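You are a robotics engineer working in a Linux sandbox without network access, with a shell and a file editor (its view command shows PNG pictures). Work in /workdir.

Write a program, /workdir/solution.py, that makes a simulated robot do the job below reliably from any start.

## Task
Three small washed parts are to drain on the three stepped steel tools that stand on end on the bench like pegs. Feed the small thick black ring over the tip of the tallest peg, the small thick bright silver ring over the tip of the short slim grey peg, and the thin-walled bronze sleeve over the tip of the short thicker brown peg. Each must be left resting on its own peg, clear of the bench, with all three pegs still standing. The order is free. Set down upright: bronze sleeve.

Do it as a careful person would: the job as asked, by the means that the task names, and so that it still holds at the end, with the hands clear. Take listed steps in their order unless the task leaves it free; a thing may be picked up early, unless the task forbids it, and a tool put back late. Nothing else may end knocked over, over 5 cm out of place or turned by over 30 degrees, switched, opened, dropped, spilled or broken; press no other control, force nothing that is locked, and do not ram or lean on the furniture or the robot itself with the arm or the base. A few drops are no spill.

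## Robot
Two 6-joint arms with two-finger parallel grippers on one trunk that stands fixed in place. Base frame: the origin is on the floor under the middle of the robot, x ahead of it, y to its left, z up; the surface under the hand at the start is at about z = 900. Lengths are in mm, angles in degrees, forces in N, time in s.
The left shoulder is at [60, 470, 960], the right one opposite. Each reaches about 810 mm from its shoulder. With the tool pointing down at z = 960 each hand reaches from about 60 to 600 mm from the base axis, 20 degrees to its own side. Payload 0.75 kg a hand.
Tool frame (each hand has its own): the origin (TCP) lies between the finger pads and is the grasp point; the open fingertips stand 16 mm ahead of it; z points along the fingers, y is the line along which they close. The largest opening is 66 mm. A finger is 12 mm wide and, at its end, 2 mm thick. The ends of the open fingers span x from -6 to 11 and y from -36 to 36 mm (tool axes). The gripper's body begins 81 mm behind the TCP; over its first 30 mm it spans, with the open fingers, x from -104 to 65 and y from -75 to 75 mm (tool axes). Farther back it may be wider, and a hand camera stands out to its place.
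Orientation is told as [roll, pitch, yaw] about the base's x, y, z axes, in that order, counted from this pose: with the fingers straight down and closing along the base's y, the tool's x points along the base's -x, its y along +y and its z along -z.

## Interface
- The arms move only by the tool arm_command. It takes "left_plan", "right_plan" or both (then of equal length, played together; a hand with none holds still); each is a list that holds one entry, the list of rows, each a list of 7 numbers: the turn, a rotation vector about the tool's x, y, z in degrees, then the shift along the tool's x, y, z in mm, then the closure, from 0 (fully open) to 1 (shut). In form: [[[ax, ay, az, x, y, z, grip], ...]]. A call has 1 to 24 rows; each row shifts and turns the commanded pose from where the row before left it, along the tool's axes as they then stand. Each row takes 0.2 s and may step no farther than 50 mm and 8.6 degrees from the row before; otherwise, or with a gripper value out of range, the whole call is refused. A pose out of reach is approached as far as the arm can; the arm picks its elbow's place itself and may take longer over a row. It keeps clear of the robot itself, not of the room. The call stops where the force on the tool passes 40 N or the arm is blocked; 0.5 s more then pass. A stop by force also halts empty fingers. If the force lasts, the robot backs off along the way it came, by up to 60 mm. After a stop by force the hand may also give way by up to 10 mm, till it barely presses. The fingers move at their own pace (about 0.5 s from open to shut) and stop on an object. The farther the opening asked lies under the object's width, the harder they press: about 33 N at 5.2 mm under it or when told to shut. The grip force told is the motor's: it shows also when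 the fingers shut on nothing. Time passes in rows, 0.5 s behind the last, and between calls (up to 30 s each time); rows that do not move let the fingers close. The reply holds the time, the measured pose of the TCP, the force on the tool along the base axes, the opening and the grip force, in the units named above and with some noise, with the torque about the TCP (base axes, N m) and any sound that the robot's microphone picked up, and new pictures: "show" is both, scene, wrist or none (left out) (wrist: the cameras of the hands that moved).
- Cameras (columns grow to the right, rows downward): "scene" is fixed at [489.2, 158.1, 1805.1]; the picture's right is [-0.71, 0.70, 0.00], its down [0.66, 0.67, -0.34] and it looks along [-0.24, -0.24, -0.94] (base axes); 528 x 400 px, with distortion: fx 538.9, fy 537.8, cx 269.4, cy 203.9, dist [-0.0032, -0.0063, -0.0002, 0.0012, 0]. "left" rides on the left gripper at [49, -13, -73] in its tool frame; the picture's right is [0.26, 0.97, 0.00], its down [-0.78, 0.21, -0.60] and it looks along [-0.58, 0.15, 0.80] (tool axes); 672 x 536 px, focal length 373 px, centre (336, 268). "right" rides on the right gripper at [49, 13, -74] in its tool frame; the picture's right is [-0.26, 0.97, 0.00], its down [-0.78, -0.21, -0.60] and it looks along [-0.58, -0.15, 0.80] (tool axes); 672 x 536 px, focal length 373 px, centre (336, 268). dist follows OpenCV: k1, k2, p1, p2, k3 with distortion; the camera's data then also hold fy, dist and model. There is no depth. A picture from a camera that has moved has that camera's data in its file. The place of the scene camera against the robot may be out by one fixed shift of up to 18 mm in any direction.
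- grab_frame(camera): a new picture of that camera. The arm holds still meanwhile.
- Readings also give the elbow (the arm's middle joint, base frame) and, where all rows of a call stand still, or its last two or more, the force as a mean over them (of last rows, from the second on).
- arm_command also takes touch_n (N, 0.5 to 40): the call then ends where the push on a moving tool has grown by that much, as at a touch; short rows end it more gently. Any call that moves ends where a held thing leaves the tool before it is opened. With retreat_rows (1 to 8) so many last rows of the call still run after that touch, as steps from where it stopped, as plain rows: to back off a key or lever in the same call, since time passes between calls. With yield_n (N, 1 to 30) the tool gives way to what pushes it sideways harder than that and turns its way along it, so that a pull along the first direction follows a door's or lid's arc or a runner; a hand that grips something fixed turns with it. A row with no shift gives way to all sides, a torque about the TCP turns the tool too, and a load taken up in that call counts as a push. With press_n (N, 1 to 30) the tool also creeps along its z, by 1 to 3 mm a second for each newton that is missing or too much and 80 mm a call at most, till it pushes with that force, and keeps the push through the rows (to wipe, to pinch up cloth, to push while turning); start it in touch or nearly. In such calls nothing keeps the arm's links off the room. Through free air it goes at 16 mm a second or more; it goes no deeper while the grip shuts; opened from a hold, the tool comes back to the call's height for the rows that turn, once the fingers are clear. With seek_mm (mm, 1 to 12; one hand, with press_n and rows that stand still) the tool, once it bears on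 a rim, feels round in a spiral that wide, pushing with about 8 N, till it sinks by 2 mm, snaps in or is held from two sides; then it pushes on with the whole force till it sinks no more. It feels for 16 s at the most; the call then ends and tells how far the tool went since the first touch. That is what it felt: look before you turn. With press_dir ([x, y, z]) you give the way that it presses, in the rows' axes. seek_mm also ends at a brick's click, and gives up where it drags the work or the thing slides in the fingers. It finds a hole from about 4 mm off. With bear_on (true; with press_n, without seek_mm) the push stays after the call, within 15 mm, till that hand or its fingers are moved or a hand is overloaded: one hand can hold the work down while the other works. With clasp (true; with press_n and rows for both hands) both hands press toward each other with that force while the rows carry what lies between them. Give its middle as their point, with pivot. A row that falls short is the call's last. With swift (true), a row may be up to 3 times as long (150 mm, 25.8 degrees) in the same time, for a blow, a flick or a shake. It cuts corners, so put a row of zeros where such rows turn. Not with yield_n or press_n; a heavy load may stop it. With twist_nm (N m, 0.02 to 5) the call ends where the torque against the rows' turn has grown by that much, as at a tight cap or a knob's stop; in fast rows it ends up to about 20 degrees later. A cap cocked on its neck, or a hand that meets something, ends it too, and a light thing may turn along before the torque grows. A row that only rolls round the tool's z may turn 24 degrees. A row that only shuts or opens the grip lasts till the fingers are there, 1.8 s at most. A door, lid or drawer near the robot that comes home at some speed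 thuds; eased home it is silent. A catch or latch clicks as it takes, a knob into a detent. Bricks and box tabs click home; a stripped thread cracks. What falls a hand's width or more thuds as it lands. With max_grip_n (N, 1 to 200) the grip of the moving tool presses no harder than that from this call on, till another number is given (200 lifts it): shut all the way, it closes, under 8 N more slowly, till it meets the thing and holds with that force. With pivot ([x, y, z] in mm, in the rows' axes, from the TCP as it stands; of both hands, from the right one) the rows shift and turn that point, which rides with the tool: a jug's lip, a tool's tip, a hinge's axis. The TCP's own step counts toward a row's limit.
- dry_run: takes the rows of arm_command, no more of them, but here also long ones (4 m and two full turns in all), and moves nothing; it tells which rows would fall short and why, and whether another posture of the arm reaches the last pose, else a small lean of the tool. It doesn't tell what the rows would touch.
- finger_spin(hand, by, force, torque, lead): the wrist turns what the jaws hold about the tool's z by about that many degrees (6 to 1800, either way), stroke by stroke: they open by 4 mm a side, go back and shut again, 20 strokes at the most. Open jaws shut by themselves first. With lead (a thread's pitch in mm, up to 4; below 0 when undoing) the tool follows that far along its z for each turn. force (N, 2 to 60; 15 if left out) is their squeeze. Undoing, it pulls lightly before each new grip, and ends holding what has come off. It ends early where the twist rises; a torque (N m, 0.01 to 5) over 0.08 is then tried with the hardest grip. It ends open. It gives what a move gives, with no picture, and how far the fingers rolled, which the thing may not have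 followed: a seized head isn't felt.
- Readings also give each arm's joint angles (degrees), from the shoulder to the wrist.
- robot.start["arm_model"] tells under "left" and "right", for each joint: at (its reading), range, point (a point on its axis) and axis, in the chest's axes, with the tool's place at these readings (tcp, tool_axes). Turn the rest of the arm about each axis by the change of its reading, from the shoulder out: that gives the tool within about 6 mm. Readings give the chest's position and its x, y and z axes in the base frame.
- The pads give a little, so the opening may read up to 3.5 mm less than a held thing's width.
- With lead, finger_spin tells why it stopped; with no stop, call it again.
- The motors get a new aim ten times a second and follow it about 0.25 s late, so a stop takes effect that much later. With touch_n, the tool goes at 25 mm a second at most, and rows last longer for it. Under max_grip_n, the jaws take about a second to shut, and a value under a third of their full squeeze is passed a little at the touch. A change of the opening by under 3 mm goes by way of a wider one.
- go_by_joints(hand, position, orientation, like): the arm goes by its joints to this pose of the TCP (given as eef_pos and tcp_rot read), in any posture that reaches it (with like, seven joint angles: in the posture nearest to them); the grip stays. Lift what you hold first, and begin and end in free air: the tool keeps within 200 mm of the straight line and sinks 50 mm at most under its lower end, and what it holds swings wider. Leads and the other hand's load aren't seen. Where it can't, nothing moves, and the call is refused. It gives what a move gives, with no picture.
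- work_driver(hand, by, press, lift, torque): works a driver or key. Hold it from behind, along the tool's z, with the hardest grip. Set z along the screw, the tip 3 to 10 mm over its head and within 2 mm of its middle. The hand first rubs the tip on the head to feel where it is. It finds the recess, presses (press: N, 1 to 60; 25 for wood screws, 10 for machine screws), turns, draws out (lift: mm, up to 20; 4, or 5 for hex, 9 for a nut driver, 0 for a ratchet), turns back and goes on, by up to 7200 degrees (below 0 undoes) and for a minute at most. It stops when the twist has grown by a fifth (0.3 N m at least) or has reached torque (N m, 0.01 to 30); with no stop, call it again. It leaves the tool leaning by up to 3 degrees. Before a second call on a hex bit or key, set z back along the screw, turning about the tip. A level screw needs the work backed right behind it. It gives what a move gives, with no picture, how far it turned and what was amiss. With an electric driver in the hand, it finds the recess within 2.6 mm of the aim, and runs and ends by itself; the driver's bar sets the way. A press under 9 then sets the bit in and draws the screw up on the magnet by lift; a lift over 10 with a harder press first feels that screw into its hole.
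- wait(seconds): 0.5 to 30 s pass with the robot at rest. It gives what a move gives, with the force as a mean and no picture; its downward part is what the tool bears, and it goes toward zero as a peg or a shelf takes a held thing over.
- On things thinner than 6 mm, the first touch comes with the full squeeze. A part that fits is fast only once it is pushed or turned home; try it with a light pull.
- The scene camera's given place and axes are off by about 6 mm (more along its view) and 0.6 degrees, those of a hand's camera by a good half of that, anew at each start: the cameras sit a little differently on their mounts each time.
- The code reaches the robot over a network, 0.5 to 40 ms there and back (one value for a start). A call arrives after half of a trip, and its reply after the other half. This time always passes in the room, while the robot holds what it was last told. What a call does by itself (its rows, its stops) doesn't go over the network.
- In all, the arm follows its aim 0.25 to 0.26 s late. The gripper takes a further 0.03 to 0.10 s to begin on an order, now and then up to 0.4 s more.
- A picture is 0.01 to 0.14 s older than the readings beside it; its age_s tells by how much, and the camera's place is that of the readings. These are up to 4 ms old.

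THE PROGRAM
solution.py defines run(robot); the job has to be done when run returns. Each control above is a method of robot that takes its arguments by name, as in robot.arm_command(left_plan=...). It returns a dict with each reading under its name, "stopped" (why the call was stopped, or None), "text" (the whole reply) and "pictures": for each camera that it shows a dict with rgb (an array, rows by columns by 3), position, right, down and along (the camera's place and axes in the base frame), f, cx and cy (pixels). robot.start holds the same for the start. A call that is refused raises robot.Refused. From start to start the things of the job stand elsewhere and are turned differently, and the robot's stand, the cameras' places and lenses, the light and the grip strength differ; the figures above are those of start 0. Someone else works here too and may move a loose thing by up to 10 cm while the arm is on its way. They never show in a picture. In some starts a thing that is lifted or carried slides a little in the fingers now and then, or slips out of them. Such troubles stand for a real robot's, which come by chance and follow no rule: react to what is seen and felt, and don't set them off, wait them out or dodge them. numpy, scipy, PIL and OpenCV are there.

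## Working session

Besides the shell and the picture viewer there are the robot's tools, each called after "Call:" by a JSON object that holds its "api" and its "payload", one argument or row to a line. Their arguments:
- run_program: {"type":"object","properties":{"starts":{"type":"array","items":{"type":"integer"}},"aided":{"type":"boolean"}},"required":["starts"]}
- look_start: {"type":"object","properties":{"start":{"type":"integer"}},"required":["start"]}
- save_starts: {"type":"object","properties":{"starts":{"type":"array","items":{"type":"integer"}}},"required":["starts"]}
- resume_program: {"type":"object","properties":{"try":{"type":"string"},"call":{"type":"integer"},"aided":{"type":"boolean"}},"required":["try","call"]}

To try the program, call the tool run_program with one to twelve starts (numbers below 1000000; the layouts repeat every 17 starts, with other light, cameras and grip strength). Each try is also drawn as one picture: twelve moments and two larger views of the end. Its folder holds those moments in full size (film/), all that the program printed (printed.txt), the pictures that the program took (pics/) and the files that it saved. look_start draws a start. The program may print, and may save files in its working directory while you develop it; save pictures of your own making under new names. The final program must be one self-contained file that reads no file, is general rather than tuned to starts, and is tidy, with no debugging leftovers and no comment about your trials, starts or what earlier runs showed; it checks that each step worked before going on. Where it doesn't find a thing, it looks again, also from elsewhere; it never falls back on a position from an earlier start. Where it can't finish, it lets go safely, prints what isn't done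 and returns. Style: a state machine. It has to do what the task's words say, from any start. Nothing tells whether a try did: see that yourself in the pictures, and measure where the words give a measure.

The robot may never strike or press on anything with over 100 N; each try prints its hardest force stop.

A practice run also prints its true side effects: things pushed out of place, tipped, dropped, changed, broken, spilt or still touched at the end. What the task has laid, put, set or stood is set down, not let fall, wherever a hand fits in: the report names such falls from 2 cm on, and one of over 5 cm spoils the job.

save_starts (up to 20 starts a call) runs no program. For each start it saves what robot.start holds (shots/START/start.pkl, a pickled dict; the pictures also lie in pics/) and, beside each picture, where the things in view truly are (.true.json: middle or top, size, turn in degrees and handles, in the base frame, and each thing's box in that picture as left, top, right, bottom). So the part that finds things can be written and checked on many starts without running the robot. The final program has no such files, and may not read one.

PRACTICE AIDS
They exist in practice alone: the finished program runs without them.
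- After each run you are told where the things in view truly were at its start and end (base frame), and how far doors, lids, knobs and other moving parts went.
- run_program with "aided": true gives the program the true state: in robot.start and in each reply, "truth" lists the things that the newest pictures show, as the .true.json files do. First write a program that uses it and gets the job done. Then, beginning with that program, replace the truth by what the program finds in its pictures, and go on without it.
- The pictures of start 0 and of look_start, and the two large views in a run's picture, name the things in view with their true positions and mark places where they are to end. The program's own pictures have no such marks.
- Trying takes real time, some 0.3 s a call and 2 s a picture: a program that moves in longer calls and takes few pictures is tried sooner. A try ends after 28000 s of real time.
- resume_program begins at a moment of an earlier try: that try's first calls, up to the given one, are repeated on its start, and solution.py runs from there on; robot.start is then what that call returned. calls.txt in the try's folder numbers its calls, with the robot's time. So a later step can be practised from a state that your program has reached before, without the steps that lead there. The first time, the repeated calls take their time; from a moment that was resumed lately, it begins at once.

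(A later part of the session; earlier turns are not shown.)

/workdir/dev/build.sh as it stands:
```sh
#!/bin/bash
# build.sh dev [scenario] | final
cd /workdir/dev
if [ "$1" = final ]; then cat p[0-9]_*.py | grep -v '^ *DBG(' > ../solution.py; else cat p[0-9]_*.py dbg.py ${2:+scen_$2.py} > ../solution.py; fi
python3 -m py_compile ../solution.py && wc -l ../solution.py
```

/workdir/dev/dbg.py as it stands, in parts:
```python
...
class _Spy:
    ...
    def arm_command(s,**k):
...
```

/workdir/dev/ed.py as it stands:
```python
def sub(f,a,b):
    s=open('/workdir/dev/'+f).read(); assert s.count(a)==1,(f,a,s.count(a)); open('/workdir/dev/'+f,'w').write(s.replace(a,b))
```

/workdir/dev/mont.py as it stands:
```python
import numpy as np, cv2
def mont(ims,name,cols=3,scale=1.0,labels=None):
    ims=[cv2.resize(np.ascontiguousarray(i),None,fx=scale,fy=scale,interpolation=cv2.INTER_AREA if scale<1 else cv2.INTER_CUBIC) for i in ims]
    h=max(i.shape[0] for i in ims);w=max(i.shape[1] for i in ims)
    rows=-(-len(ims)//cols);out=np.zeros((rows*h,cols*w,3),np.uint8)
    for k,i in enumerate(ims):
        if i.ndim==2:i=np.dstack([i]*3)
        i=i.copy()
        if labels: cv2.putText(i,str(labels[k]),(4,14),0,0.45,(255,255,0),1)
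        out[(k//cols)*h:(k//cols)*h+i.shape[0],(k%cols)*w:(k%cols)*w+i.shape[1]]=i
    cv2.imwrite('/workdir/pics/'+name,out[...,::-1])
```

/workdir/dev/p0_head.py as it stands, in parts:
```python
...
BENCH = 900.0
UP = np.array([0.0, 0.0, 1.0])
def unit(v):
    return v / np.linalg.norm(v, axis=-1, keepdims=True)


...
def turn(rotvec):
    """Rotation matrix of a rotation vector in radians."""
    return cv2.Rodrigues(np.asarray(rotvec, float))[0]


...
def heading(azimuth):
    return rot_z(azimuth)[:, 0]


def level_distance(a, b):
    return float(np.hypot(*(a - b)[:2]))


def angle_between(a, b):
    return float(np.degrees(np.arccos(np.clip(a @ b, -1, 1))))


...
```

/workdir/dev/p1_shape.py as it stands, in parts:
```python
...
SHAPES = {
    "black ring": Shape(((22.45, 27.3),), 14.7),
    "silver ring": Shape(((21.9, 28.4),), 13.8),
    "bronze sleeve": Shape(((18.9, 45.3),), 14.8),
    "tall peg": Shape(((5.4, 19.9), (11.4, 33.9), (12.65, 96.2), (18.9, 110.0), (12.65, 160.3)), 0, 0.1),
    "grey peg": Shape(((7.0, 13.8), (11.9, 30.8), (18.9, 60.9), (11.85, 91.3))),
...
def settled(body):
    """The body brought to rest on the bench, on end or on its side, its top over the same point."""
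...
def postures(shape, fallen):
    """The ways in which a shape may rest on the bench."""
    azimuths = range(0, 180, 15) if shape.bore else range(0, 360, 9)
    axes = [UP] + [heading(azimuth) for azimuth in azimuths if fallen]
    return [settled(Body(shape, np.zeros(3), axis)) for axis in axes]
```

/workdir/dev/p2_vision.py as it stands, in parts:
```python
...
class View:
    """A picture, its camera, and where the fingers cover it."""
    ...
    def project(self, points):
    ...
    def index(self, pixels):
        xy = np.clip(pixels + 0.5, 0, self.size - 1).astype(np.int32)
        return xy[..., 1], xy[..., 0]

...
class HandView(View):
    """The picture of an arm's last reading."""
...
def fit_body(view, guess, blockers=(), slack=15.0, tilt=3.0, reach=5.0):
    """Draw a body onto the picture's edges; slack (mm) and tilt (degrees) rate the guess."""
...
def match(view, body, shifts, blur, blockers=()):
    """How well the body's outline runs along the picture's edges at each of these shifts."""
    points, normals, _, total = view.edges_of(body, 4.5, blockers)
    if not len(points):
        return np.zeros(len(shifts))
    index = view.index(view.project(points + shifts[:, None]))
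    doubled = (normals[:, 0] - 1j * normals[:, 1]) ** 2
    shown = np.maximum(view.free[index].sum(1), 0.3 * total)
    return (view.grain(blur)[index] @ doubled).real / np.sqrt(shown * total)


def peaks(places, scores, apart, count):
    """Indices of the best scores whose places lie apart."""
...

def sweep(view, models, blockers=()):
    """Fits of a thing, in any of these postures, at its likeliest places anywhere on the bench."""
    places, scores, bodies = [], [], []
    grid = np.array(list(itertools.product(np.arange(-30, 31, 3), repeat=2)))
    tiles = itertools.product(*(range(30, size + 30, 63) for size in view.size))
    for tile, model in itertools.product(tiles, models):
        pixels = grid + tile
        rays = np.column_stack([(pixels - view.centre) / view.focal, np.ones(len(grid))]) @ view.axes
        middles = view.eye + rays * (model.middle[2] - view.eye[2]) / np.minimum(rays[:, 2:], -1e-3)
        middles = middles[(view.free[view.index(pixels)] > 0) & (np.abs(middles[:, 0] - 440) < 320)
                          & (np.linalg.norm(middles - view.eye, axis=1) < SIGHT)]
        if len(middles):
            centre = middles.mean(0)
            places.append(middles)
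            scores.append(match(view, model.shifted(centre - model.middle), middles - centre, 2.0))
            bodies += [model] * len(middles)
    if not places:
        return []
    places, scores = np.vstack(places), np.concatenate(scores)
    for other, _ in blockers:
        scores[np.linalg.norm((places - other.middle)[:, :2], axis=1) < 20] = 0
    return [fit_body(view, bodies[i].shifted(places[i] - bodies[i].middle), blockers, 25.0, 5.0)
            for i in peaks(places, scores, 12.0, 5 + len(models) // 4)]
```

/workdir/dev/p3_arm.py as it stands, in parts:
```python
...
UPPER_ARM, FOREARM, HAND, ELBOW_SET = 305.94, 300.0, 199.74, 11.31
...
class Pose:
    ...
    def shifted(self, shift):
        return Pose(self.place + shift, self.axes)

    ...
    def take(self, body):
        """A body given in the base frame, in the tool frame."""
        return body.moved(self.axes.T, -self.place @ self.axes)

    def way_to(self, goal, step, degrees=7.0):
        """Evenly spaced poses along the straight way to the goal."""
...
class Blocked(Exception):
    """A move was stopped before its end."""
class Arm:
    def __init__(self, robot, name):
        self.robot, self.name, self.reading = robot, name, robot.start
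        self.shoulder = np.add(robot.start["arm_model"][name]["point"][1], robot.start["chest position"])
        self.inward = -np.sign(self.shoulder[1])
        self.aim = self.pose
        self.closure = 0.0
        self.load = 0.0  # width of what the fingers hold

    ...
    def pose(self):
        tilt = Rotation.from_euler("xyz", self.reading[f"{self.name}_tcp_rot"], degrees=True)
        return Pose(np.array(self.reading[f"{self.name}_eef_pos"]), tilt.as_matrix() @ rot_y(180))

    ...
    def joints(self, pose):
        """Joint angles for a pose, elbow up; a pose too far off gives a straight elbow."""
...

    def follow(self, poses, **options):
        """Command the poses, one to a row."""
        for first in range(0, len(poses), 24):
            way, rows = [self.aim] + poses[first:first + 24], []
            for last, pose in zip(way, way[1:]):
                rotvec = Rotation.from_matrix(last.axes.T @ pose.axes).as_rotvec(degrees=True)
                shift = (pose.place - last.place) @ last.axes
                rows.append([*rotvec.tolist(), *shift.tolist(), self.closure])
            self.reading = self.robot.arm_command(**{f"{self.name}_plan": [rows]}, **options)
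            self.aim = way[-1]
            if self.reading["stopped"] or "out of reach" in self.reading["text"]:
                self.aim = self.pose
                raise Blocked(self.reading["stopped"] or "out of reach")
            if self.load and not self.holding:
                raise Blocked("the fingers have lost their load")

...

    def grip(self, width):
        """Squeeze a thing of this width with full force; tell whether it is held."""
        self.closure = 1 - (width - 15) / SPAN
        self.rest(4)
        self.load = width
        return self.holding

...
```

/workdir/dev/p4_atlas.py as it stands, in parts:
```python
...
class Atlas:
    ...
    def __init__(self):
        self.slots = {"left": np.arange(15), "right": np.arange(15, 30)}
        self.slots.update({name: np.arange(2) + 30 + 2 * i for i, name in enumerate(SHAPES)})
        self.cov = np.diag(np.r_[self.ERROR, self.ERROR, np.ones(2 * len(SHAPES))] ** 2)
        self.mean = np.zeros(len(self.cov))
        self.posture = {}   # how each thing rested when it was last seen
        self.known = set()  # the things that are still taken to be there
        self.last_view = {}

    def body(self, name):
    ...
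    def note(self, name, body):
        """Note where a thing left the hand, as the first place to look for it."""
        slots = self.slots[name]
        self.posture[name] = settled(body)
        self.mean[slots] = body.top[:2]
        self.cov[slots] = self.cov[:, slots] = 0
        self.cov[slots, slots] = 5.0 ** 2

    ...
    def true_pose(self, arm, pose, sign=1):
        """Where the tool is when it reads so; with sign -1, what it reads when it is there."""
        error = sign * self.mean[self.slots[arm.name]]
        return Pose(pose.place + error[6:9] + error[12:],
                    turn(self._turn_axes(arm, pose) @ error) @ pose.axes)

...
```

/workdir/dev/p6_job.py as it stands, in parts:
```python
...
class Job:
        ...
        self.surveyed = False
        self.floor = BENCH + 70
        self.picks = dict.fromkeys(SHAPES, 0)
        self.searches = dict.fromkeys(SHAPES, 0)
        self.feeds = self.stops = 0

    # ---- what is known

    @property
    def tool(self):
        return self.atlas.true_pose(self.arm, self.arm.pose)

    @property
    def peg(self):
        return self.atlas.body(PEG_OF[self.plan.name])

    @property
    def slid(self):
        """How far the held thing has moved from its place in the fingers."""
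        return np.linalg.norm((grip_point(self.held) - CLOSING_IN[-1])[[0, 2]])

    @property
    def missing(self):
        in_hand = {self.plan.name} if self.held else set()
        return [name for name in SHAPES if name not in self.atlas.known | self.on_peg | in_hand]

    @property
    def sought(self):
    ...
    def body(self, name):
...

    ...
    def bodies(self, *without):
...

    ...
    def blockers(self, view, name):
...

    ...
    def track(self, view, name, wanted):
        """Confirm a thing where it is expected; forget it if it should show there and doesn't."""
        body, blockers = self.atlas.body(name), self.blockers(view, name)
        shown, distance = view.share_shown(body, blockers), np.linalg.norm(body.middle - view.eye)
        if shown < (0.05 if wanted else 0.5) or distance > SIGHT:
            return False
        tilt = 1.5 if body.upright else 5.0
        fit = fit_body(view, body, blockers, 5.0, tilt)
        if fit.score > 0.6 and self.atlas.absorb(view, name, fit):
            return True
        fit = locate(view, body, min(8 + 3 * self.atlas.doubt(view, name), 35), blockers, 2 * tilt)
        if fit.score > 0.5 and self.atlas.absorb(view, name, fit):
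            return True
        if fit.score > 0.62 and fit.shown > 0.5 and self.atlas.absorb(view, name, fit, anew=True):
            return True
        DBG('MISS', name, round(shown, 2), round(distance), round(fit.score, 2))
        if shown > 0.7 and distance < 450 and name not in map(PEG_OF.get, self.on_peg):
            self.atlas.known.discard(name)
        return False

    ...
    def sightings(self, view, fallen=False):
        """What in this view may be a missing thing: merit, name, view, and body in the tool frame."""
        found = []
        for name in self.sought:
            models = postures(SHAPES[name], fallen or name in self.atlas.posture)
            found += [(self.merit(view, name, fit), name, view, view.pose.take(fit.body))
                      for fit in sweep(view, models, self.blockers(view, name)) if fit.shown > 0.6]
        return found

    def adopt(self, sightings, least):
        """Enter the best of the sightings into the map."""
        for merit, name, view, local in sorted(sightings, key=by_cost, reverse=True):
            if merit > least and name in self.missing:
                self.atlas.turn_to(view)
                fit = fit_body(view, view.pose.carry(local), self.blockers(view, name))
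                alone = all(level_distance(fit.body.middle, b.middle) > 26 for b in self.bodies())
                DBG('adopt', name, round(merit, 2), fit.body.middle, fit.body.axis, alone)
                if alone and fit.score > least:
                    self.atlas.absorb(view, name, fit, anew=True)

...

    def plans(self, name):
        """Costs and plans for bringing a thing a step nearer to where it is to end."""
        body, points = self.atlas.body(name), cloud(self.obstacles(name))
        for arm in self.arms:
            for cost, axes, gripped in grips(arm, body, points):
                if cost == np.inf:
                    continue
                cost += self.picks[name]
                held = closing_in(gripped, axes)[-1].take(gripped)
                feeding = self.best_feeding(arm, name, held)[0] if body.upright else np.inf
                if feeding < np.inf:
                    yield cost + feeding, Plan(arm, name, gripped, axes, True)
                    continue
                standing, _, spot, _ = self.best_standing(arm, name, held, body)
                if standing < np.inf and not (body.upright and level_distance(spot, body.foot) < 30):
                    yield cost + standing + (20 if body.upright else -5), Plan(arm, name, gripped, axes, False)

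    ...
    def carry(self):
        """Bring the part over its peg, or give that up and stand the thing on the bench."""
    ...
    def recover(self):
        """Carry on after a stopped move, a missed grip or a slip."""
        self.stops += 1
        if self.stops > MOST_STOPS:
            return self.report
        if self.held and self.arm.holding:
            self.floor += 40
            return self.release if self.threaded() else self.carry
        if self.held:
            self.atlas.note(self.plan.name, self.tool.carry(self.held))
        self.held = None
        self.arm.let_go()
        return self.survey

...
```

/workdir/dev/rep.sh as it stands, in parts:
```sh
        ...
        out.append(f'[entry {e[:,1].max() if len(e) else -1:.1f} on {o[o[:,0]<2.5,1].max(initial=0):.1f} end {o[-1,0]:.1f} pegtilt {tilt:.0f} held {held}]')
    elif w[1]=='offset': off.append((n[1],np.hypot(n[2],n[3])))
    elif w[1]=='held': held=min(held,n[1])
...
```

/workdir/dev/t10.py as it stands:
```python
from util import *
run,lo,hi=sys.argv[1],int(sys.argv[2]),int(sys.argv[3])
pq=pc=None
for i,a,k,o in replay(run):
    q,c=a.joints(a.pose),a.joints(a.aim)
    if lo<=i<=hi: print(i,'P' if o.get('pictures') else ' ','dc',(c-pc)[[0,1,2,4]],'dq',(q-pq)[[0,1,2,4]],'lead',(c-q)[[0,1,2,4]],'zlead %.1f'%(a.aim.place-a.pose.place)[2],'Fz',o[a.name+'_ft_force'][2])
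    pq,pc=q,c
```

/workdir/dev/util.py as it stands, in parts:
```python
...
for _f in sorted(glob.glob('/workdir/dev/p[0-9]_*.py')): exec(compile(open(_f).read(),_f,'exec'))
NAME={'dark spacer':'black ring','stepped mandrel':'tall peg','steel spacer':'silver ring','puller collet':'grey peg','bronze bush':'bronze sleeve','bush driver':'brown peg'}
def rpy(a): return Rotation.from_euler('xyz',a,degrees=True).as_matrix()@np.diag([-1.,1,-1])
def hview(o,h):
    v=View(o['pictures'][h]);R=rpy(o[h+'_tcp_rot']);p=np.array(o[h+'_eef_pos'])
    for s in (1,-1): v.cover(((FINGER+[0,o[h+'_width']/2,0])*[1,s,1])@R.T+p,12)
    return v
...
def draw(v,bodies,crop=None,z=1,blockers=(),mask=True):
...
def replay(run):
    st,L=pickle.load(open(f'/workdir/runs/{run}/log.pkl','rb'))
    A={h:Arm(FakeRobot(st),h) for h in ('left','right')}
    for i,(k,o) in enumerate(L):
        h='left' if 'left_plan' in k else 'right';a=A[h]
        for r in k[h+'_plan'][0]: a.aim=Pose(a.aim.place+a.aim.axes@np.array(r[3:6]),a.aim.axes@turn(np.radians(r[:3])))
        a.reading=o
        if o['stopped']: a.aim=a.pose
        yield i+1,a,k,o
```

```bash
cd /workdir/dev && cat > t16.py <<'E'
from util import *
ims=[];lab=[]
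for run,rng in (('011_start6',(30,36)),('011_start16',(84,88)),('011_start16',(104,110)),('011_start16',(190,193)),('011_start15',(38,43)),('011_start12',(56,60))):
    for i,a,k,o in replay(run):
        if rng[0]<=i<=rng[1] and o.get('pictures'):
            t=[t for t in o['truth'] if t['name']=='bronze bush'][0]
            v=View(o['pictures'][a.name]);c=v.project(np.array(t['centre'],float));c=np.clip(c-110,0,v.size-220).astype(int)
            ims.append((255*(v.rgb[c[1]:c[1]+220,c[0]:c[0]+220]/255.)**.55).astype('uint8'));lab.append(f'{run[9:]} {i} t{t["tilt"]}')
print(t)
mont(ims[:15],'v.png',5,1.2,lab[:15])
E
python3 t16.py; awk '$1>=297 && $1<=306' ../runs/011_start15/dbg.txt | grep -v -e absorb | cut -c1-150; awk '$1>=378 && $1<=388' ../runs/011_start16/dbg.txt | grep -v -e absorb | cut -c1-150; python3 t10.py 011_start15 298 303;  python3 t10.py 011_start16 378 384
```

```text
297 lack [ 0.2  0.9 -0.2]
298 grip 45.4 21.7 [ 0.4  0.9 -0.1]
298 STATE lift
300 held 0.88 0.72 [16.2  1.2 18.6] [-33.3   0.5 -46.6]
300 STATE carry
301 REPLY stopped in row 8 (left hand): the force on the tool passed its limit at 40 N (the readings are from after the stop); the commanded pose is n
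301 STATE recover
301 offset 10.1 [139.4 119.9] [ 1.  -1.2]
301 STATE carry
302 STATE align
303    TRUE steel spacer gap 16.0 [-2.  2.] tilt 1 0
303 held 0.84 0.72 [16.   1.2 18.7] [-33.2   0.6 -46.7]
303 offset 15.4 [-1.8  1.9] [ 0.8 -0.8]
303 STATE feed
303 offset 15.4 [-1.8  1.9] [ 0.8 -0.8]
304    TRUE steel spacer gap 16.0 [-2.  2.] tilt 1 0
304 held 0.83 0.72 [16.   1.2 18.7] [-33.2   0.6 -46.7]
304 offset 15.5 [-1.8  1.8] [ 0.8 -0.8]
305 offset 12.8 [-1.   1.2] [ 1.2 -0.9]
306 offset 8.9 [-0.3  0.1] [ 1.4 -1.2]
379 held 0.85 0.69 [16.5 -0.4 18. ] [-37.4   0.4 -43.4]
379 STATE carry
380 STATE align
381    TRUE steel spacer gap 1.0 [-6.  1.] tilt 3 0
381 held 0.86 0.68 [17.  -1.5 18.9] [-35.5   0.1 -45. ]
381 offset 1.1 [-5.7  0.8] [ 3.3 -0.2]
383    TRUE steel spacer gap 27.0 [-1. -1.] tilt 1 0
383 held 0.87 0.67 [17.3 -1.6 18.8] [-35.4  -0.  -45.1]
383 offset 27.2 [-1.  -0.9] [ 0.2 -0.2]
383 STATE feed
383 offset 27.2 [-1.  -0.9] [ 0.2 -0.2]
384 offset 26.0 [-0.7 -0.9] [ 0.  -0.2]
385 offset 25.0 [-0.7 -0.5] [ 0.  -0.1]
386 offset 17.9 [-0.  0.] [0.3 0.3]
387 offset 14.8 [0.2 0.1] [0.1 0.2]
388    TRUE steel spacer gap 15.0 [0. 0.] tilt 0 0
388 held 0.86 0.67 [17.  -1.6 18.7] [-35.4   0.  -45. ]
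388 offset 15.0 [ 0.4 -0.2] [-0.   0.2]
298   dc [0. 0. 0. 0.] dq [ 0.05 -0.01  0.04 -0.03] lead [ 0.02 -2.11  1.03 -0.86] zlead 18.5 Fz 2.4
299   dc [ 0.   -1.06 -6.72  7.78] dq [-0.   -0.03 -5.22  6.85] lead [ 0.03 -3.14 -0.47  0.06] zlead 39.2 Fz -10.6
300 P dc [0. 0. 0. 0.] dq [ 0.02  0.01 -0.19  0.08] lead [ 0.01 -3.15 -0.27 -0.02] zlead 38.1 Fz -11.0
301   dc [  3.42   2.32 -13.02  14.64] dq [  3.43  -0.82 -13.3   14.62] lead [0. 0. 0. 0.] zlead 0.0 Fz -12.1
302   dc [16.46 -5.78  6.62 -2.41] dq [16.39 -4.6   6.98 -2.88] lead [ 0.07 -1.18 -0.36  0.47] zlead 14.8 Fz 7.0
303 P dc [0. 0. 0. 0.] dq [-0.    0.16  0.08 -0.14] lead [ 0.07 -1.34 -0.44  0.62] zlead 16.9 Fz 6.4
378   dc [ 0.   -5.66 -3.7   6.48] dq [-0.13 -3.15 -2.7   6.03] lead [ 0.15 -2.15 -0.1  -0.77] zlead 21.3 Fz -12.3
379 P dc [0. 0. 0. 0.] dq [ 0.05 -0.01 -0.08  0.14] lead [ 0.11 -2.15 -0.03 -0.9 ] zlead 20.9 Fz -11.3
380   dc [-32.65  27.23 -57.49  46.19] dq [-32.84  28.   -58.17  45.89] lead [ 0.3  -2.91  0.65 -0.6 ] zlead 28.4 Fz 2.7
381 P dc [0. 0. 0. 0.] dq [-0.02 -0.18  0.31 -0.14] lead [ 0.32 -2.74  0.34 -0.46] zlead 28.1 Fz 3.0
382   dc [ 1.23 -2.19 -1.5   0.6 ] dq [ 1.05 -2.16 -1.04  0.4 ] lead [ 0.5  -2.77 -0.11 -0.26] zlead 30.1 Fz -8.2
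383 P dc [0. 0. 0. 0.] dq [ 0.15 -0.09 -0.12 -0.06] lead [ 0.35 -2.68  0.01 -0.2 ] zlead 28.9 Fz -8.6
384   dc [ 0.   -0.25  1.14 -0.52] dq [ 0.04 -0.22  0.62 -0.41] lead [ 0.31 -2.71  0.54 -0.31] zlead 26.1 Fz 5.1Traceback (most recent call last):
  File "/workdir/dev/t16.py", line 6, in <module>
    t=[t for t in o['truth'] if t['name']=='bronze bush'][0]
      ~~~~~~~~~~~~~~~~~~~~~~~~~~~~~~~~~~~~~~~~~~~~~~~~~~~^^^
IndexError: list index out of range
```

View /workdir/pics/v.png

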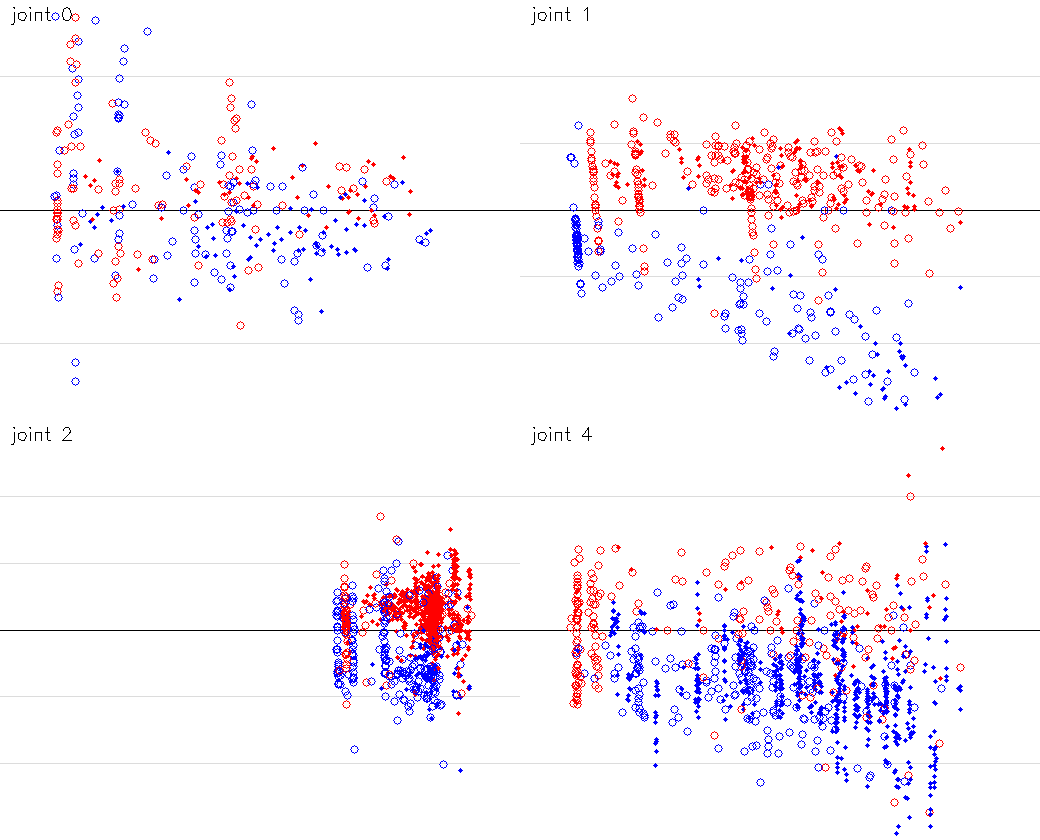

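```bash
cd /workdir/dev && sed -i "s/and o.get('pictures'):/and o.get('pictures') and any(t['name']=='bronze bush' for t in o['truth']):/" t16.py && python3 t16.py
```

```text
{'name': 'bronze bush', 'centre': [306.0, -291.0, 918.0], 'size': [40.0, 40.0, 45.0], 'yaw': 175.0, 'tilt': 90, 'foot_top_z': [892.0, 944.0]}
```

View /workdir/pics/v.png

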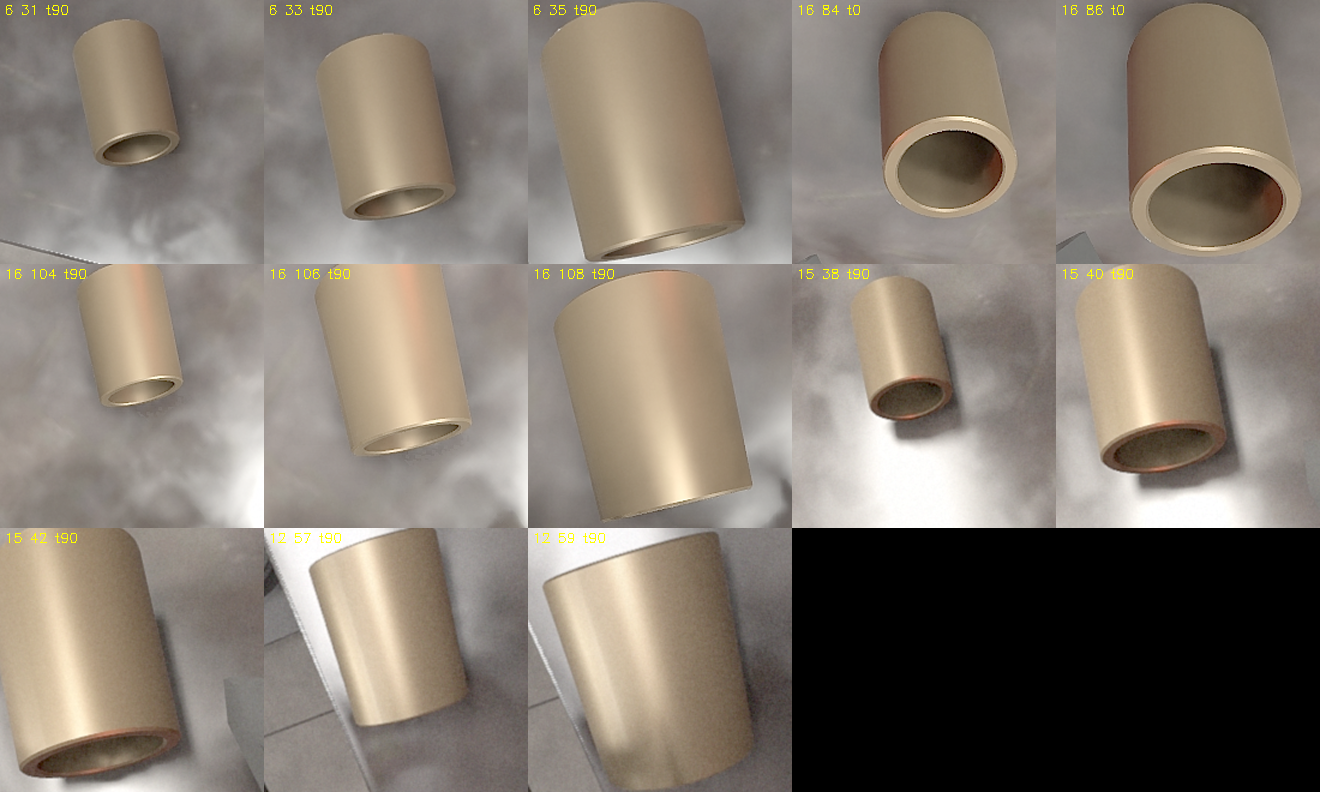

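```bash
cd /workdir/dev && cat > t17.py <<'E'
from util import *
P=('bronze bush','dark spacer','steel spacer')
for d in sorted(glob.glob(f'/workdir/runs/{sys.argv[1]}_*')):
    run=os.path.basename(d)
    if not os.path.exists(d+'/log.pkl'): continue
    ev=None;T={};prev={}
    for i,a,k,o in replay(run):
        rows=k[a.name+'_plan'][0]
        if a.name in prev and rows[0][6]>0 and prev[a.name][1]<55 and prev[a.name][1]-a.opening>5:
            n=min(P,key=lambda n:np.linalg.norm(T.get(n,np.zeros(3))-prev[a.name][0].place));ev=(i,n,a.pose,prev[a.name][0],(o['stopped'] or '')[11:17],len(rows))
        prev[a.name]=(a.pose,a.opening)
        if o.get('pictures'):
          for t in o.get('truth') or []:
            T[t['name']]=np.array(t['centre'],float)
            if ev and t['name']==ev[1]:
                j,n,p,p0,row,nr=ev;ev=None;f=unit(p.axes[:2,2]);F=np.array([f,[-f[1],f[0]]])
                print(run,j,n[:5],row,nr,'lean %.0f z %.0f'%(angle_between(p.axes[:,2],-UP),p.place[2]),'came',(F@(p.place-p0.place)[:2]).round(),'landed',(F@(T[n]-p.place)[:2]).round(),'tilt',t['tilt'],'fwd',f)
E
python3 t17.py '0*'; ./rep.sh 008 1 | cut -c1-400 | head -8; grep -a -m2 "adopt bronze" ../runs/008_start1/dbg.txt;  grep -a -m1 "TRUE bronze" ../runs/008_start1/dbg.txt
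```

```text
== 008_start1
MISS(silver 0.8 559 0.33)@11 adopt(bronze 0.78 364,-174 )@13 adopt(tall 0.69 494,5 )@15 adopt(brown 0.66 428,-105 )@15 
  15 bronze sleeve right 0.0 28 True MISS(brown 0.19 161 0.23)@30 set_down@30 survey@45 adopt(bronze 0.64 164,-170 L)@47 
  49 bronze sleeve right -3.8 40 False MISS(bronze 1.0 223 0.24)@51 survey@51 adopt(bronze 0.69 296,146 L)@71 
  71 silver ring left 0.0 28 True set_down@85 REPLY(stopped in row 1 (left hand): the force on the tool passed i) recover@118 survey@119 MISS(bronze 0.67 300 0.4)@121 adopt(silver 0.74 305,9 )@121 MISS(bronze 1.0 345 0.47)@123 adopt(bronze 0.66 156,226 L)@123 
  123 bronze sleeve left -0.5 35 False MISS(bronze 1.0 218 0.4)@125 survey@125 adopt(bronze 0.65 254,-88 L)@132 
  132 bronze sleeve right -1.8 40 False MISS(bronze 1.0 222 0.37)@134 survey@134 adopt(bronze 0.66 159,-65 L)@151 
  151 bronze sleeve right -0.8 40 False MISS(bronze 1.0 222 0.38)@155 survey@155 adopt(bronze 0.64 250,-6 L)@174 
13 adopt bronze sleeve 0.78 [ 363.5 -174.1  921.1] [ 0. -0.  1.] True
47 adopt bronze sleeve 0.64 [ 164.5 -169.9  920.6] [ 1.  -0.  -0.2] True
30    TRUE bronze bush gap -1.0 [ 4. -4.] tilt 22 0Traceback (most recent call last):
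  File "/workdir/dev/t17.py", line 7, in <module>
    for i,a,k,o in replay(run):
                   ~~~~~~^^^^^
  File "/workdir/dev/util.py", line 31, in replay
    st,L=pickle.load(open(f'/workdir/runs/{run}/log.pkl','rb'))
    ^^^^
ValueError: too many values to unpack (expected 2)
```

```bash
cd /workdir/dev && python3 t17.py '00[79]';  python3 t17.py '01?'; ls -la ../runs/008_start*/log.pkl; df -h /workdir | tail -1; du -sh ../runs
```

```text
009_start10 125 steel row 24 24 lean 28 z 1070 came [ 74. -45.] landed [-44. 111.] tilt 0 fwd [0.78 0.63]
009_start11 115 steel row 1  1 lean 43 z 948 came [0. 0.] landed [-2. -5.] tilt 0 fwd [0.76 0.65]
009_start11 139 steel row 9  19 lean 42 z 961 came [ -35. -138.] landed [ 29. 100.] tilt 0 fwd [0.44 0.9 ]
009_start6 122 steel row 1  1 lean 23 z 951 came [ 1. -0.] landed [-6. -2.] tilt 0 fwd [0.53 0.85]
010_start6 22 bronz row 1  1 lean 28 z 970 came [ 0. -0.] landed [ 0. -1.] tilt 0 fwd [0.62 0.79]
010_start6 120 dark  row 10 17 lean 45 z 1113 came [7. 6.] landed [29. 22.] tilt 90 fwd [ 0.19 -0.98]
011_start16 198 bronz  5 lean 28 z 971 came [-4. -1.] landed [-3. 11.] tilt 180 fwd [0.62 0.78]
011_start6 23 bronz row 11 24 lean 26 z 981 came [13. -5.] landed [18. -7.] tilt 90 fwd [0.6 0.8]
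011_start6 78 steel  6 lean 28 z 970 came [-1. -0.] landed [-4.  1.] tilt 0 fwd [0.53 0.85]
011_start6 225 dark  row 14 14 lean 22 z 981 came [  5. -10.] landed [4. 0.] tilt 0 fwd [0.03 1.  ]
-rw-r--r-- 1 agent agent 111314428 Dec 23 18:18 ../runs/008_start1/log.pkl
-rw-r--r-- 1 agent agent  87586277 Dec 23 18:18 ../runs/008_start4/log.pkl
-rw-r--r-- 1 agent agent 105479061 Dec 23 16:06 ../runs/008_start8/log.pkl
/dev/vda        252G  4.6G   77G   6% /
3.0G	../runs
```

```bash
cd /workdir/dev && cat > t18.py <<'E'
from util import *
# sweeps for a lying thing in logged pictures
ims=[];lab=[]
for run,name,lo,hi in (('011_start12','steel spacer',100,108),('011_start12','bronze bush',32,38),('011_start15','steel spacer',115,122),('011_start16','steel spacer',223,230),('011_start16','dark spacer',32,35)):
    for i,a,k,o in replay(run):
        if lo<=i<=hi and o.get('pictures') and any(t['name']==name for t in o['truth']):
            c=np.array([t for t in o['truth'] if t['name']==name][0]['centre'],float)
            v=HandView(a);F=sweep(v,postures(SHAPES[NAME[name]],True));d=[level_distance(f.body.middle,c) for f in F]
            print(run,i,round(np.linalg.norm(c-v.eye)),[(n,round(x),round(f.score,2),round(f.shown,2)) for n,(x,f) in enumerate(zip(d,F)) if x<45],'best other %.2f'%max(f.score for x,f in zip(d,F) if x>=45))
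            p=np.clip(v.project(c)-70,0,v.size-140).astype(int)*2
            ims.append(draw(v,[f.body for x,f in zip(d,F) if x<45][:1],z=2)[p[1]:p[1]+280,p[0]:p[0]+280]);lab.append(f'{run[9:]} {i}')
mont(ims[:15],'v.png',5,.9,lab[:15])
E
python3 t18.py
```

```text
011_start12 102 343 [] best other 0.55
011_start12 104 360 [(4, 16, 0.68, 0.97), (5, 43, 0.46, 1.0)] best other 0.60
011_start12 107 543 [] best other 0.85
011_start12 34 340 [] best other 0.56
011_start12 36 321 [] best other 0.53
011_start12 38 406 [(4, 12, 0.56, 1.0)] best other 0.50
011_start15 119 344 [] best other 0.51
011_start15 121 303 [] best other 0.48
011_start16 225 337 [(6, 14, 0.34, 1.0)] best other 0.48
011_start16 227 474 [] best other 0.60
011_start16 229 563 [] best other 0.50
011_start16 34 346 [] best other 0.52
```

View /workdir/pics/v.png

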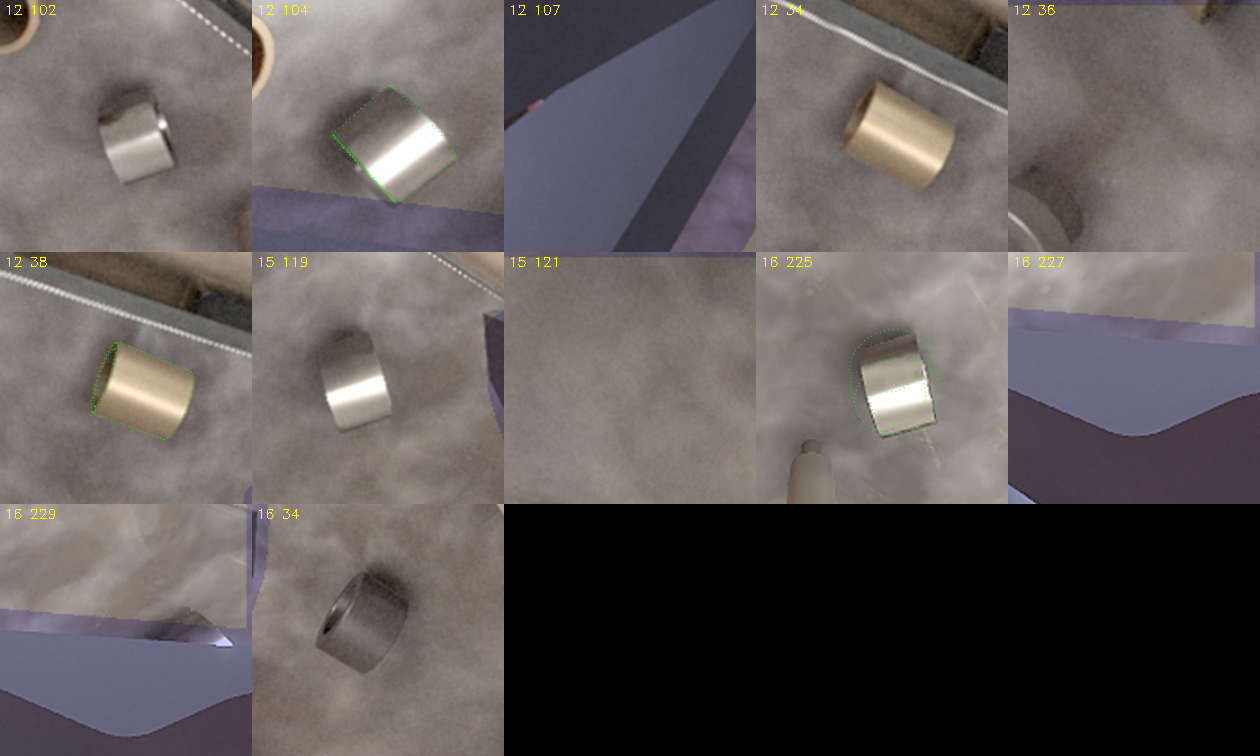

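```bash
cd /workdir/dev && cat > e1.py <<'E'
from ed import sub
sub('p2_vision.py','''    shown = np.maximum(view.free[index].sum(1), 0.3 * total)
''','''    if not body.upright:
        doubled = 1.2 * (doubled - doubled.mean())  # so that parallel lines can't pass for its flanks
    shown = np.maximum(view.free[index].sum(1), 0.3 * total)
''')
sub('p2_vision.py','''def sweep(view, models, blockers=()):''','''def nearness(places, last):
    """From 1 where a thing was last, if it has been seen, down to 0 far from there."""
    return 0.0 if last is None else np.exp(-((places - last.middle)[..., :2] ** 2).sum(-1) / 120 ** 2)


def sweep(view, models, blockers=(), last=None):''')
sub('p2_vision.py','''    places, scores = np.vstack(places), np.concatenate(scores)
''','''    places = np.vstack(places)
    scores = np.concatenate(scores) * (1 + 0.6 * nearness(places, last))
''')
sub('p6_job.py','''            models = postures(SHAPES[name], fallen or name in self.atlas.posture)
            found += [(self.merit(view, name, fit), name, view, view.pose.take(fit.body))
                      for fit in sweep(view, models, self.blockers(view, name)) if fit.shown > 0.6]
''','''            last = self.atlas.body(name) if name in self.atlas.posture else None
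            for fit in sweep(view, postures(SHAPES[name], fallen or last), self.blockers(view, name), last):
                if fit.shown > 0.6:
                    merit = self.merit(view, name, fit) + 0.08 * nearness(fit.body.middle, last)
                    found.append((merit, name, view, view.pose.take(fit.body)))
''')
E
python3 e1.py; python3 t18.py; sed -i 's/True));d=/True),(),Body(SHAPES[NAME[name]],c+[30,20,0]));d=/' t18.py; python3 t18.py
```

```text
011_start12 102 343 [] best other 0.55
011_start12 104 360 [(3, 5, 0.35, 1.0)] best other 0.60
011_start12 107 543 [] best other 0.85
011_start12 34 340 [(1, 9, 0.49, 1.0), (4, 15, 0.44, 1.0), (7, 12, 0.32, 1.0)] best other 0.56
011_start12 36 321 [] best other 0.53
011_start12 38 406 [(2, 12, 0.56, 1.0), (3, 16, 0.5, 1.0), (6, 13, 0.3, 1.0)] best other 0.47
011_start15 119 344 [(3, 16, 0.35, 1.0)] best other 0.51
011_start15 121 303 [] best other 0.44
011_start16 225 337 [(2, 14, 0.34, 1.0)] best other 0.55
011_start16 227 474 [] best other 0.51
011_start16 229 563 [] best other 0.62
011_start16 34 346 [(2, 5, 0.41, 1.0)] best other 0.56
011_start12 102 343 [(1, 16, 0.31, 1.0), (3, 7, 0.49, 1.0), (5, 39, 0.31, 1.0)] best other 0.55
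011_start12 104 360 [(1, 5, 0.35, 1.0), (2, 37, 0.29, 0.83), (6, 17, 0.38, 0.94), (7, 28, 0.27, 0.8)] best other 0.60
011_start12 107 543 [] best other 0.85
011_start12 34 340 [(0, 9, 0.49, 1.0), (1, 15, 0.44, 1.0), (3, 12, 0.32, 1.0), (5, 15, 0.33, 1.0), (7, 38, 0.27, 1.0)] best other 0.55
011_start12 36 321 [] best other 0.53
011_start12 38 406 [(0, 12, 0.56, 1.0), (2, 16, 0.5, 1.0), (4, 13, 0.3, 1.0), (6, 8, 0.39, 1.0)] best other 0.47
011_start15 119 344 [(0, 16, 0.35, 1.0), (2, 23, 0.52, 1.0), (3, 33, 0.26, 1.0), (5, 27, 0.28, 1.0), (7, 16, 0.25, 1.0)] best other 0.51
011_start15 121 303 [] best other 0.44
011_start16 225 337 [(0, 14, 0.34, 1.0), (2, 9, 0.31, 1.0), (4, 20, 0.28, 1.0)] best other 0.55
011_start16 227 474 [] best other 0.51
011_start16 229 563 [] best other 0.62
011_start16 34 346 [(0, 5, 0.41, 1.0), (1, 25, 0.3, 1.0), (2, 22, 0.61, 1.0), (6, 20, 0.3, 1.0)] best other 0.56
```

```bash
cd /workdir/dev && cat > e1.py <<'E'
from ed import sub
sub('p2_vision.py','''    return [fit_body(view, bodies[i].shifted(places[i] - bodies[i].middle), blockers, 25.0, 5.0)
            for i in peaks(places, scores, 12.0, 5 + len(models) // 4)]''','''    poses = np.hstack([places, [40 * body.axis for body in bodies]])
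    return [fit_body(view, bodies[i].shifted(places[i] - bodies[i].middle), blockers, 25.0, 5.0)
            for i in peaks(poses, scores, 12.0, min(3 + 2 * len(models), 30))]''')
E
python3 e1.py; sed -i 's/\[(n,round(x),round(f.score,2),round(f.shown,2)) for n,(x,f) in enumerate(zip(d,F)) if x<45\]/sorted([(round(f.score,2),n,round(x)) for n,(x,f) in enumerate(zip(d,F)) if x<45])[::-1][:3]/; s/\[f.body for x,f in zip(d,F) if x<45\]\[:1\]/[f.body for f in sorted([f for x,f in zip(d,F) if x<45],key=lambda f:-f.score)][:1]/; s/^            v=HandView(a);F=/            v=HandView(a)\n            if not v.shows(c): continue\n            F=/' t18.py; time python3 t18.py
```

```text
011_start12 102 343 [(0.49, 4, 7), (0.37, 18, 38), (0.36, 8, 8)] best other 0.55
011_start12 104 360 [(0.68, 2, 16), (0.47, 13, 36), (0.38, 3, 17)] best other 0.60
011_start12 34 340 [(0.57, 5, 13), (0.56, 14, 17), (0.49, 0, 9)] best other 0.56
011_start12 38 406 [(0.56, 0, 12), (0.5, 2, 16), (0.43, 9, 16)] best other 0.47
011_start15 119 344 [(0.48, 3, 15), (0.35, 0, 16), (0.34, 12, 15)] best other 0.51
011_start16 225 337 [(0.73, 1, 11), (0.58, 2, 6), (0.55, 18, 19)] best other 0.55
011_start16 34 346 [(0.62, 8, 10), (0.61, 4, 22), (0.43, 13, 1)] best other 0.56
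real	0m17.670s
user	0m28.477s
sys	0m0.507s
```

View /workdir/pics/v.png

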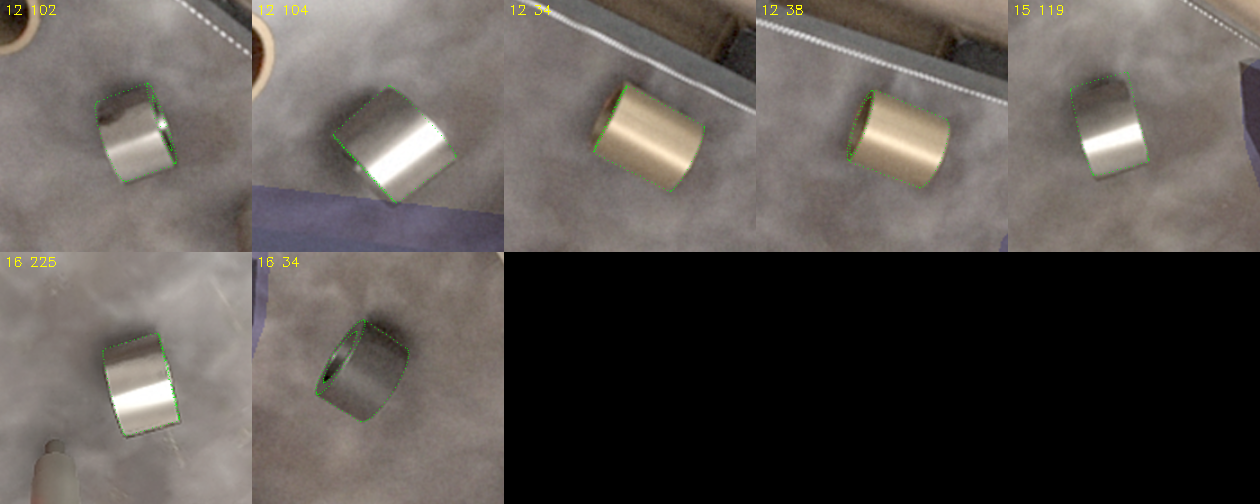

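```bash
cd /workdir/dev && cat > e1.py <<'E'
from ed import sub
import re
sub('p6_job.py','+ 0.08 * nearness','+ 0.15 * nearness')
sub('p6_job.py','if alone and fit.score > least:','if alone and fit.score > least - 0.12:')
sub('p6_job.py','''        if fit.score > 0.5 and self.atlas''','''        if fit.score > (0.5 if body.upright else 0.45) and self.atlas''')
s=open('p3_arm.py').read()
a=s.index('    def follow(self');b=s.index('    def grip(self')
s=s[:a]+'''    def pitched(self, pose, degrees):
        """The pose with the shoulder alone turned farther down."""
        rotation = turn(np.radians(degrees) * heading(self.joints(pose)[0] + 90))
        return Pose(self.shoulder + rotation @ (pose.place - self.shoulder), rotation @ pose.axes)

    def command(self, poses, **options):
        """Command the poses, one to a row."""
        self.way = [self.told] + poses
        for first in range(0, len(poses), 24):
            part, rows = self.way[first:first + 25], []
            for last, pose in zip(part, part[1:]):
                rotvec = Rotation.from_matrix(last.axes.T @ pose.axes).as_rotvec(degrees=True)
                shift = (pose.place - last.place) @ last.axes
                rows.append([*rotvec.tolist(), *shift.tolist(), self.closure])
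            self.reading = self.robot.arm_command(**{f"{self.name}_plan": [rows]}, **options)
            self.told = part[-1]
            if self.reading["stopped"] or "out of reach" in self.reading["text"]:
                self.told = self.pose
                raise Blocked(self.reading["stopped"] or "out of reach")
            if self.load and not self.holding:
                raise Blocked("the fingers have lost their load")

    def follow(self, poses):
        """Go along the poses, taking up the shoulder's play wherever that joint reverses.

        The shoulder rises only once its command leads by an angle that grows with the reach.
        """
        lead, last, commands = self.lead, self.aim, []
        anchor = self.joints(last)[1]
        for pose in poses:
            angle, before = self.joints(pose)[1], lead
            if abs(angle - anchor) > 0.1:
                reach = level_distance(pose.place - HAND * pose.axes[:, 2], self.shoulder)
                lead = max(lead, 0.1) if angle > anchor else np.clip(lead, -reach / 120, (60 - reach) / 220)
                anchor = angle
            if abs(lead - before) > 0.4:
                commands += self.pitched(last, before).way_to(self.pitched(last, lead), 45.0)
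            commands.append(self.pitched(pose, lead))
            last = pose
        self.command(commands)

    def move(self, goal):
        self.follow(self.aim.way_to(goal, 12.0))

    def rest(self, rows=1, **options):
        self.command([self.told] * rows, **options)

    def pose_before_stop(self):
        """Where the tool was when the cause of a stop arose; it runs on for about four rows."""
        nearest = np.argmin([np.linalg.norm(pose.place - self.pose.place) for pose in self.way])
        return self.way[max(nearest - 4, 0)]

'''+s[b:]
open('p3_arm.py','w').write(s)
sub('p3_arm.py','''        self.aim = self.pose
        self.closure''','''        self.told = self.pose  # the commanded pose
        self.way = [self.told]  # the poses of the last command
        self.closure''')
sub('p3_arm.py','''    @property
    def opening(self):''','''    @property
    def lead(self):
        """The angle by which the shoulder's command lies below its reading."""
        return self.joints(self.told)[1] - self.joints(self.pose)[1]

    @property
    def aim(self):
        """The commanded pose without that lead; every move starts from it."""
        return self.pitched(self.told, -self.lead)

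    @property
    def opening(self):''')
sub('p4_atlas.py','''        self.last_view = {}
''','''        self.left_at = {}   # where on the bench a thing came down when it left the hand
        self.last_view = {}
''')
sub('p4_atlas.py','''        self.posture[name] = settled(body)
        self.mean''','''        self.posture[name] = settled(body)
        self.left_at[name] = np.r_[body.foot[:2], BENCH]
        self.mean''')
sub('p6_job.py','''            self.atlas.note(self.plan.name, self.tool.carry(self.held))
''','''            tool = self.atlas.true_pose(self.arm, self.arm.pose_before_stop())
            self.atlas.note(self.plan.name, tool.carry(self.held))
''')
sub('p6_job.py','''                cost += self.picks[name]
''','''                cost += self.picks[name] + 12 * self.upside_down(name, gripped)
''')
sub('p6_job.py','''    def plans(self, name):''','''    def upside_down(self, name, body):
        """The sleeve's ends look alike, but its top topples away from where it came down."""
        toppled = body.middle - self.atlas.left_at.get(name, body.foot)
        return name == "bronze sleeve" and body.axis @ toppled < 0

    def plans(self, name):''')
sub('util.py','''a.aim=Pose(a.aim.place+a.aim.axes@np.array(r[3:6]),a.aim.axes@turn''','''a.told=Pose(a.told.place+a.told.axes@np.array(r[3:6]),a.told.axes@turn''')
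sub('util.py','a.aim=a.pose','a.told=a.pose')
E
python3 e1.py; sed -i 's/a\.aim/a.told/g' t10.py; sed -i "s/    elif w\[1\]=='offset': off/    elif w[1]=='STATE' and w[2]=='align': first=True\n    elif w[1]=='offset' and first: first=False;out.append(f'arr({n[1]:.0f},{np.hypot(n[2],n[3]):.0f})')\n    elif w[1]=='offset': off/; s/^out=\[\];/first=False;out=[];/" rep.sh; ./build.sh dev moved
```

```text
1458 ../solution.py
```

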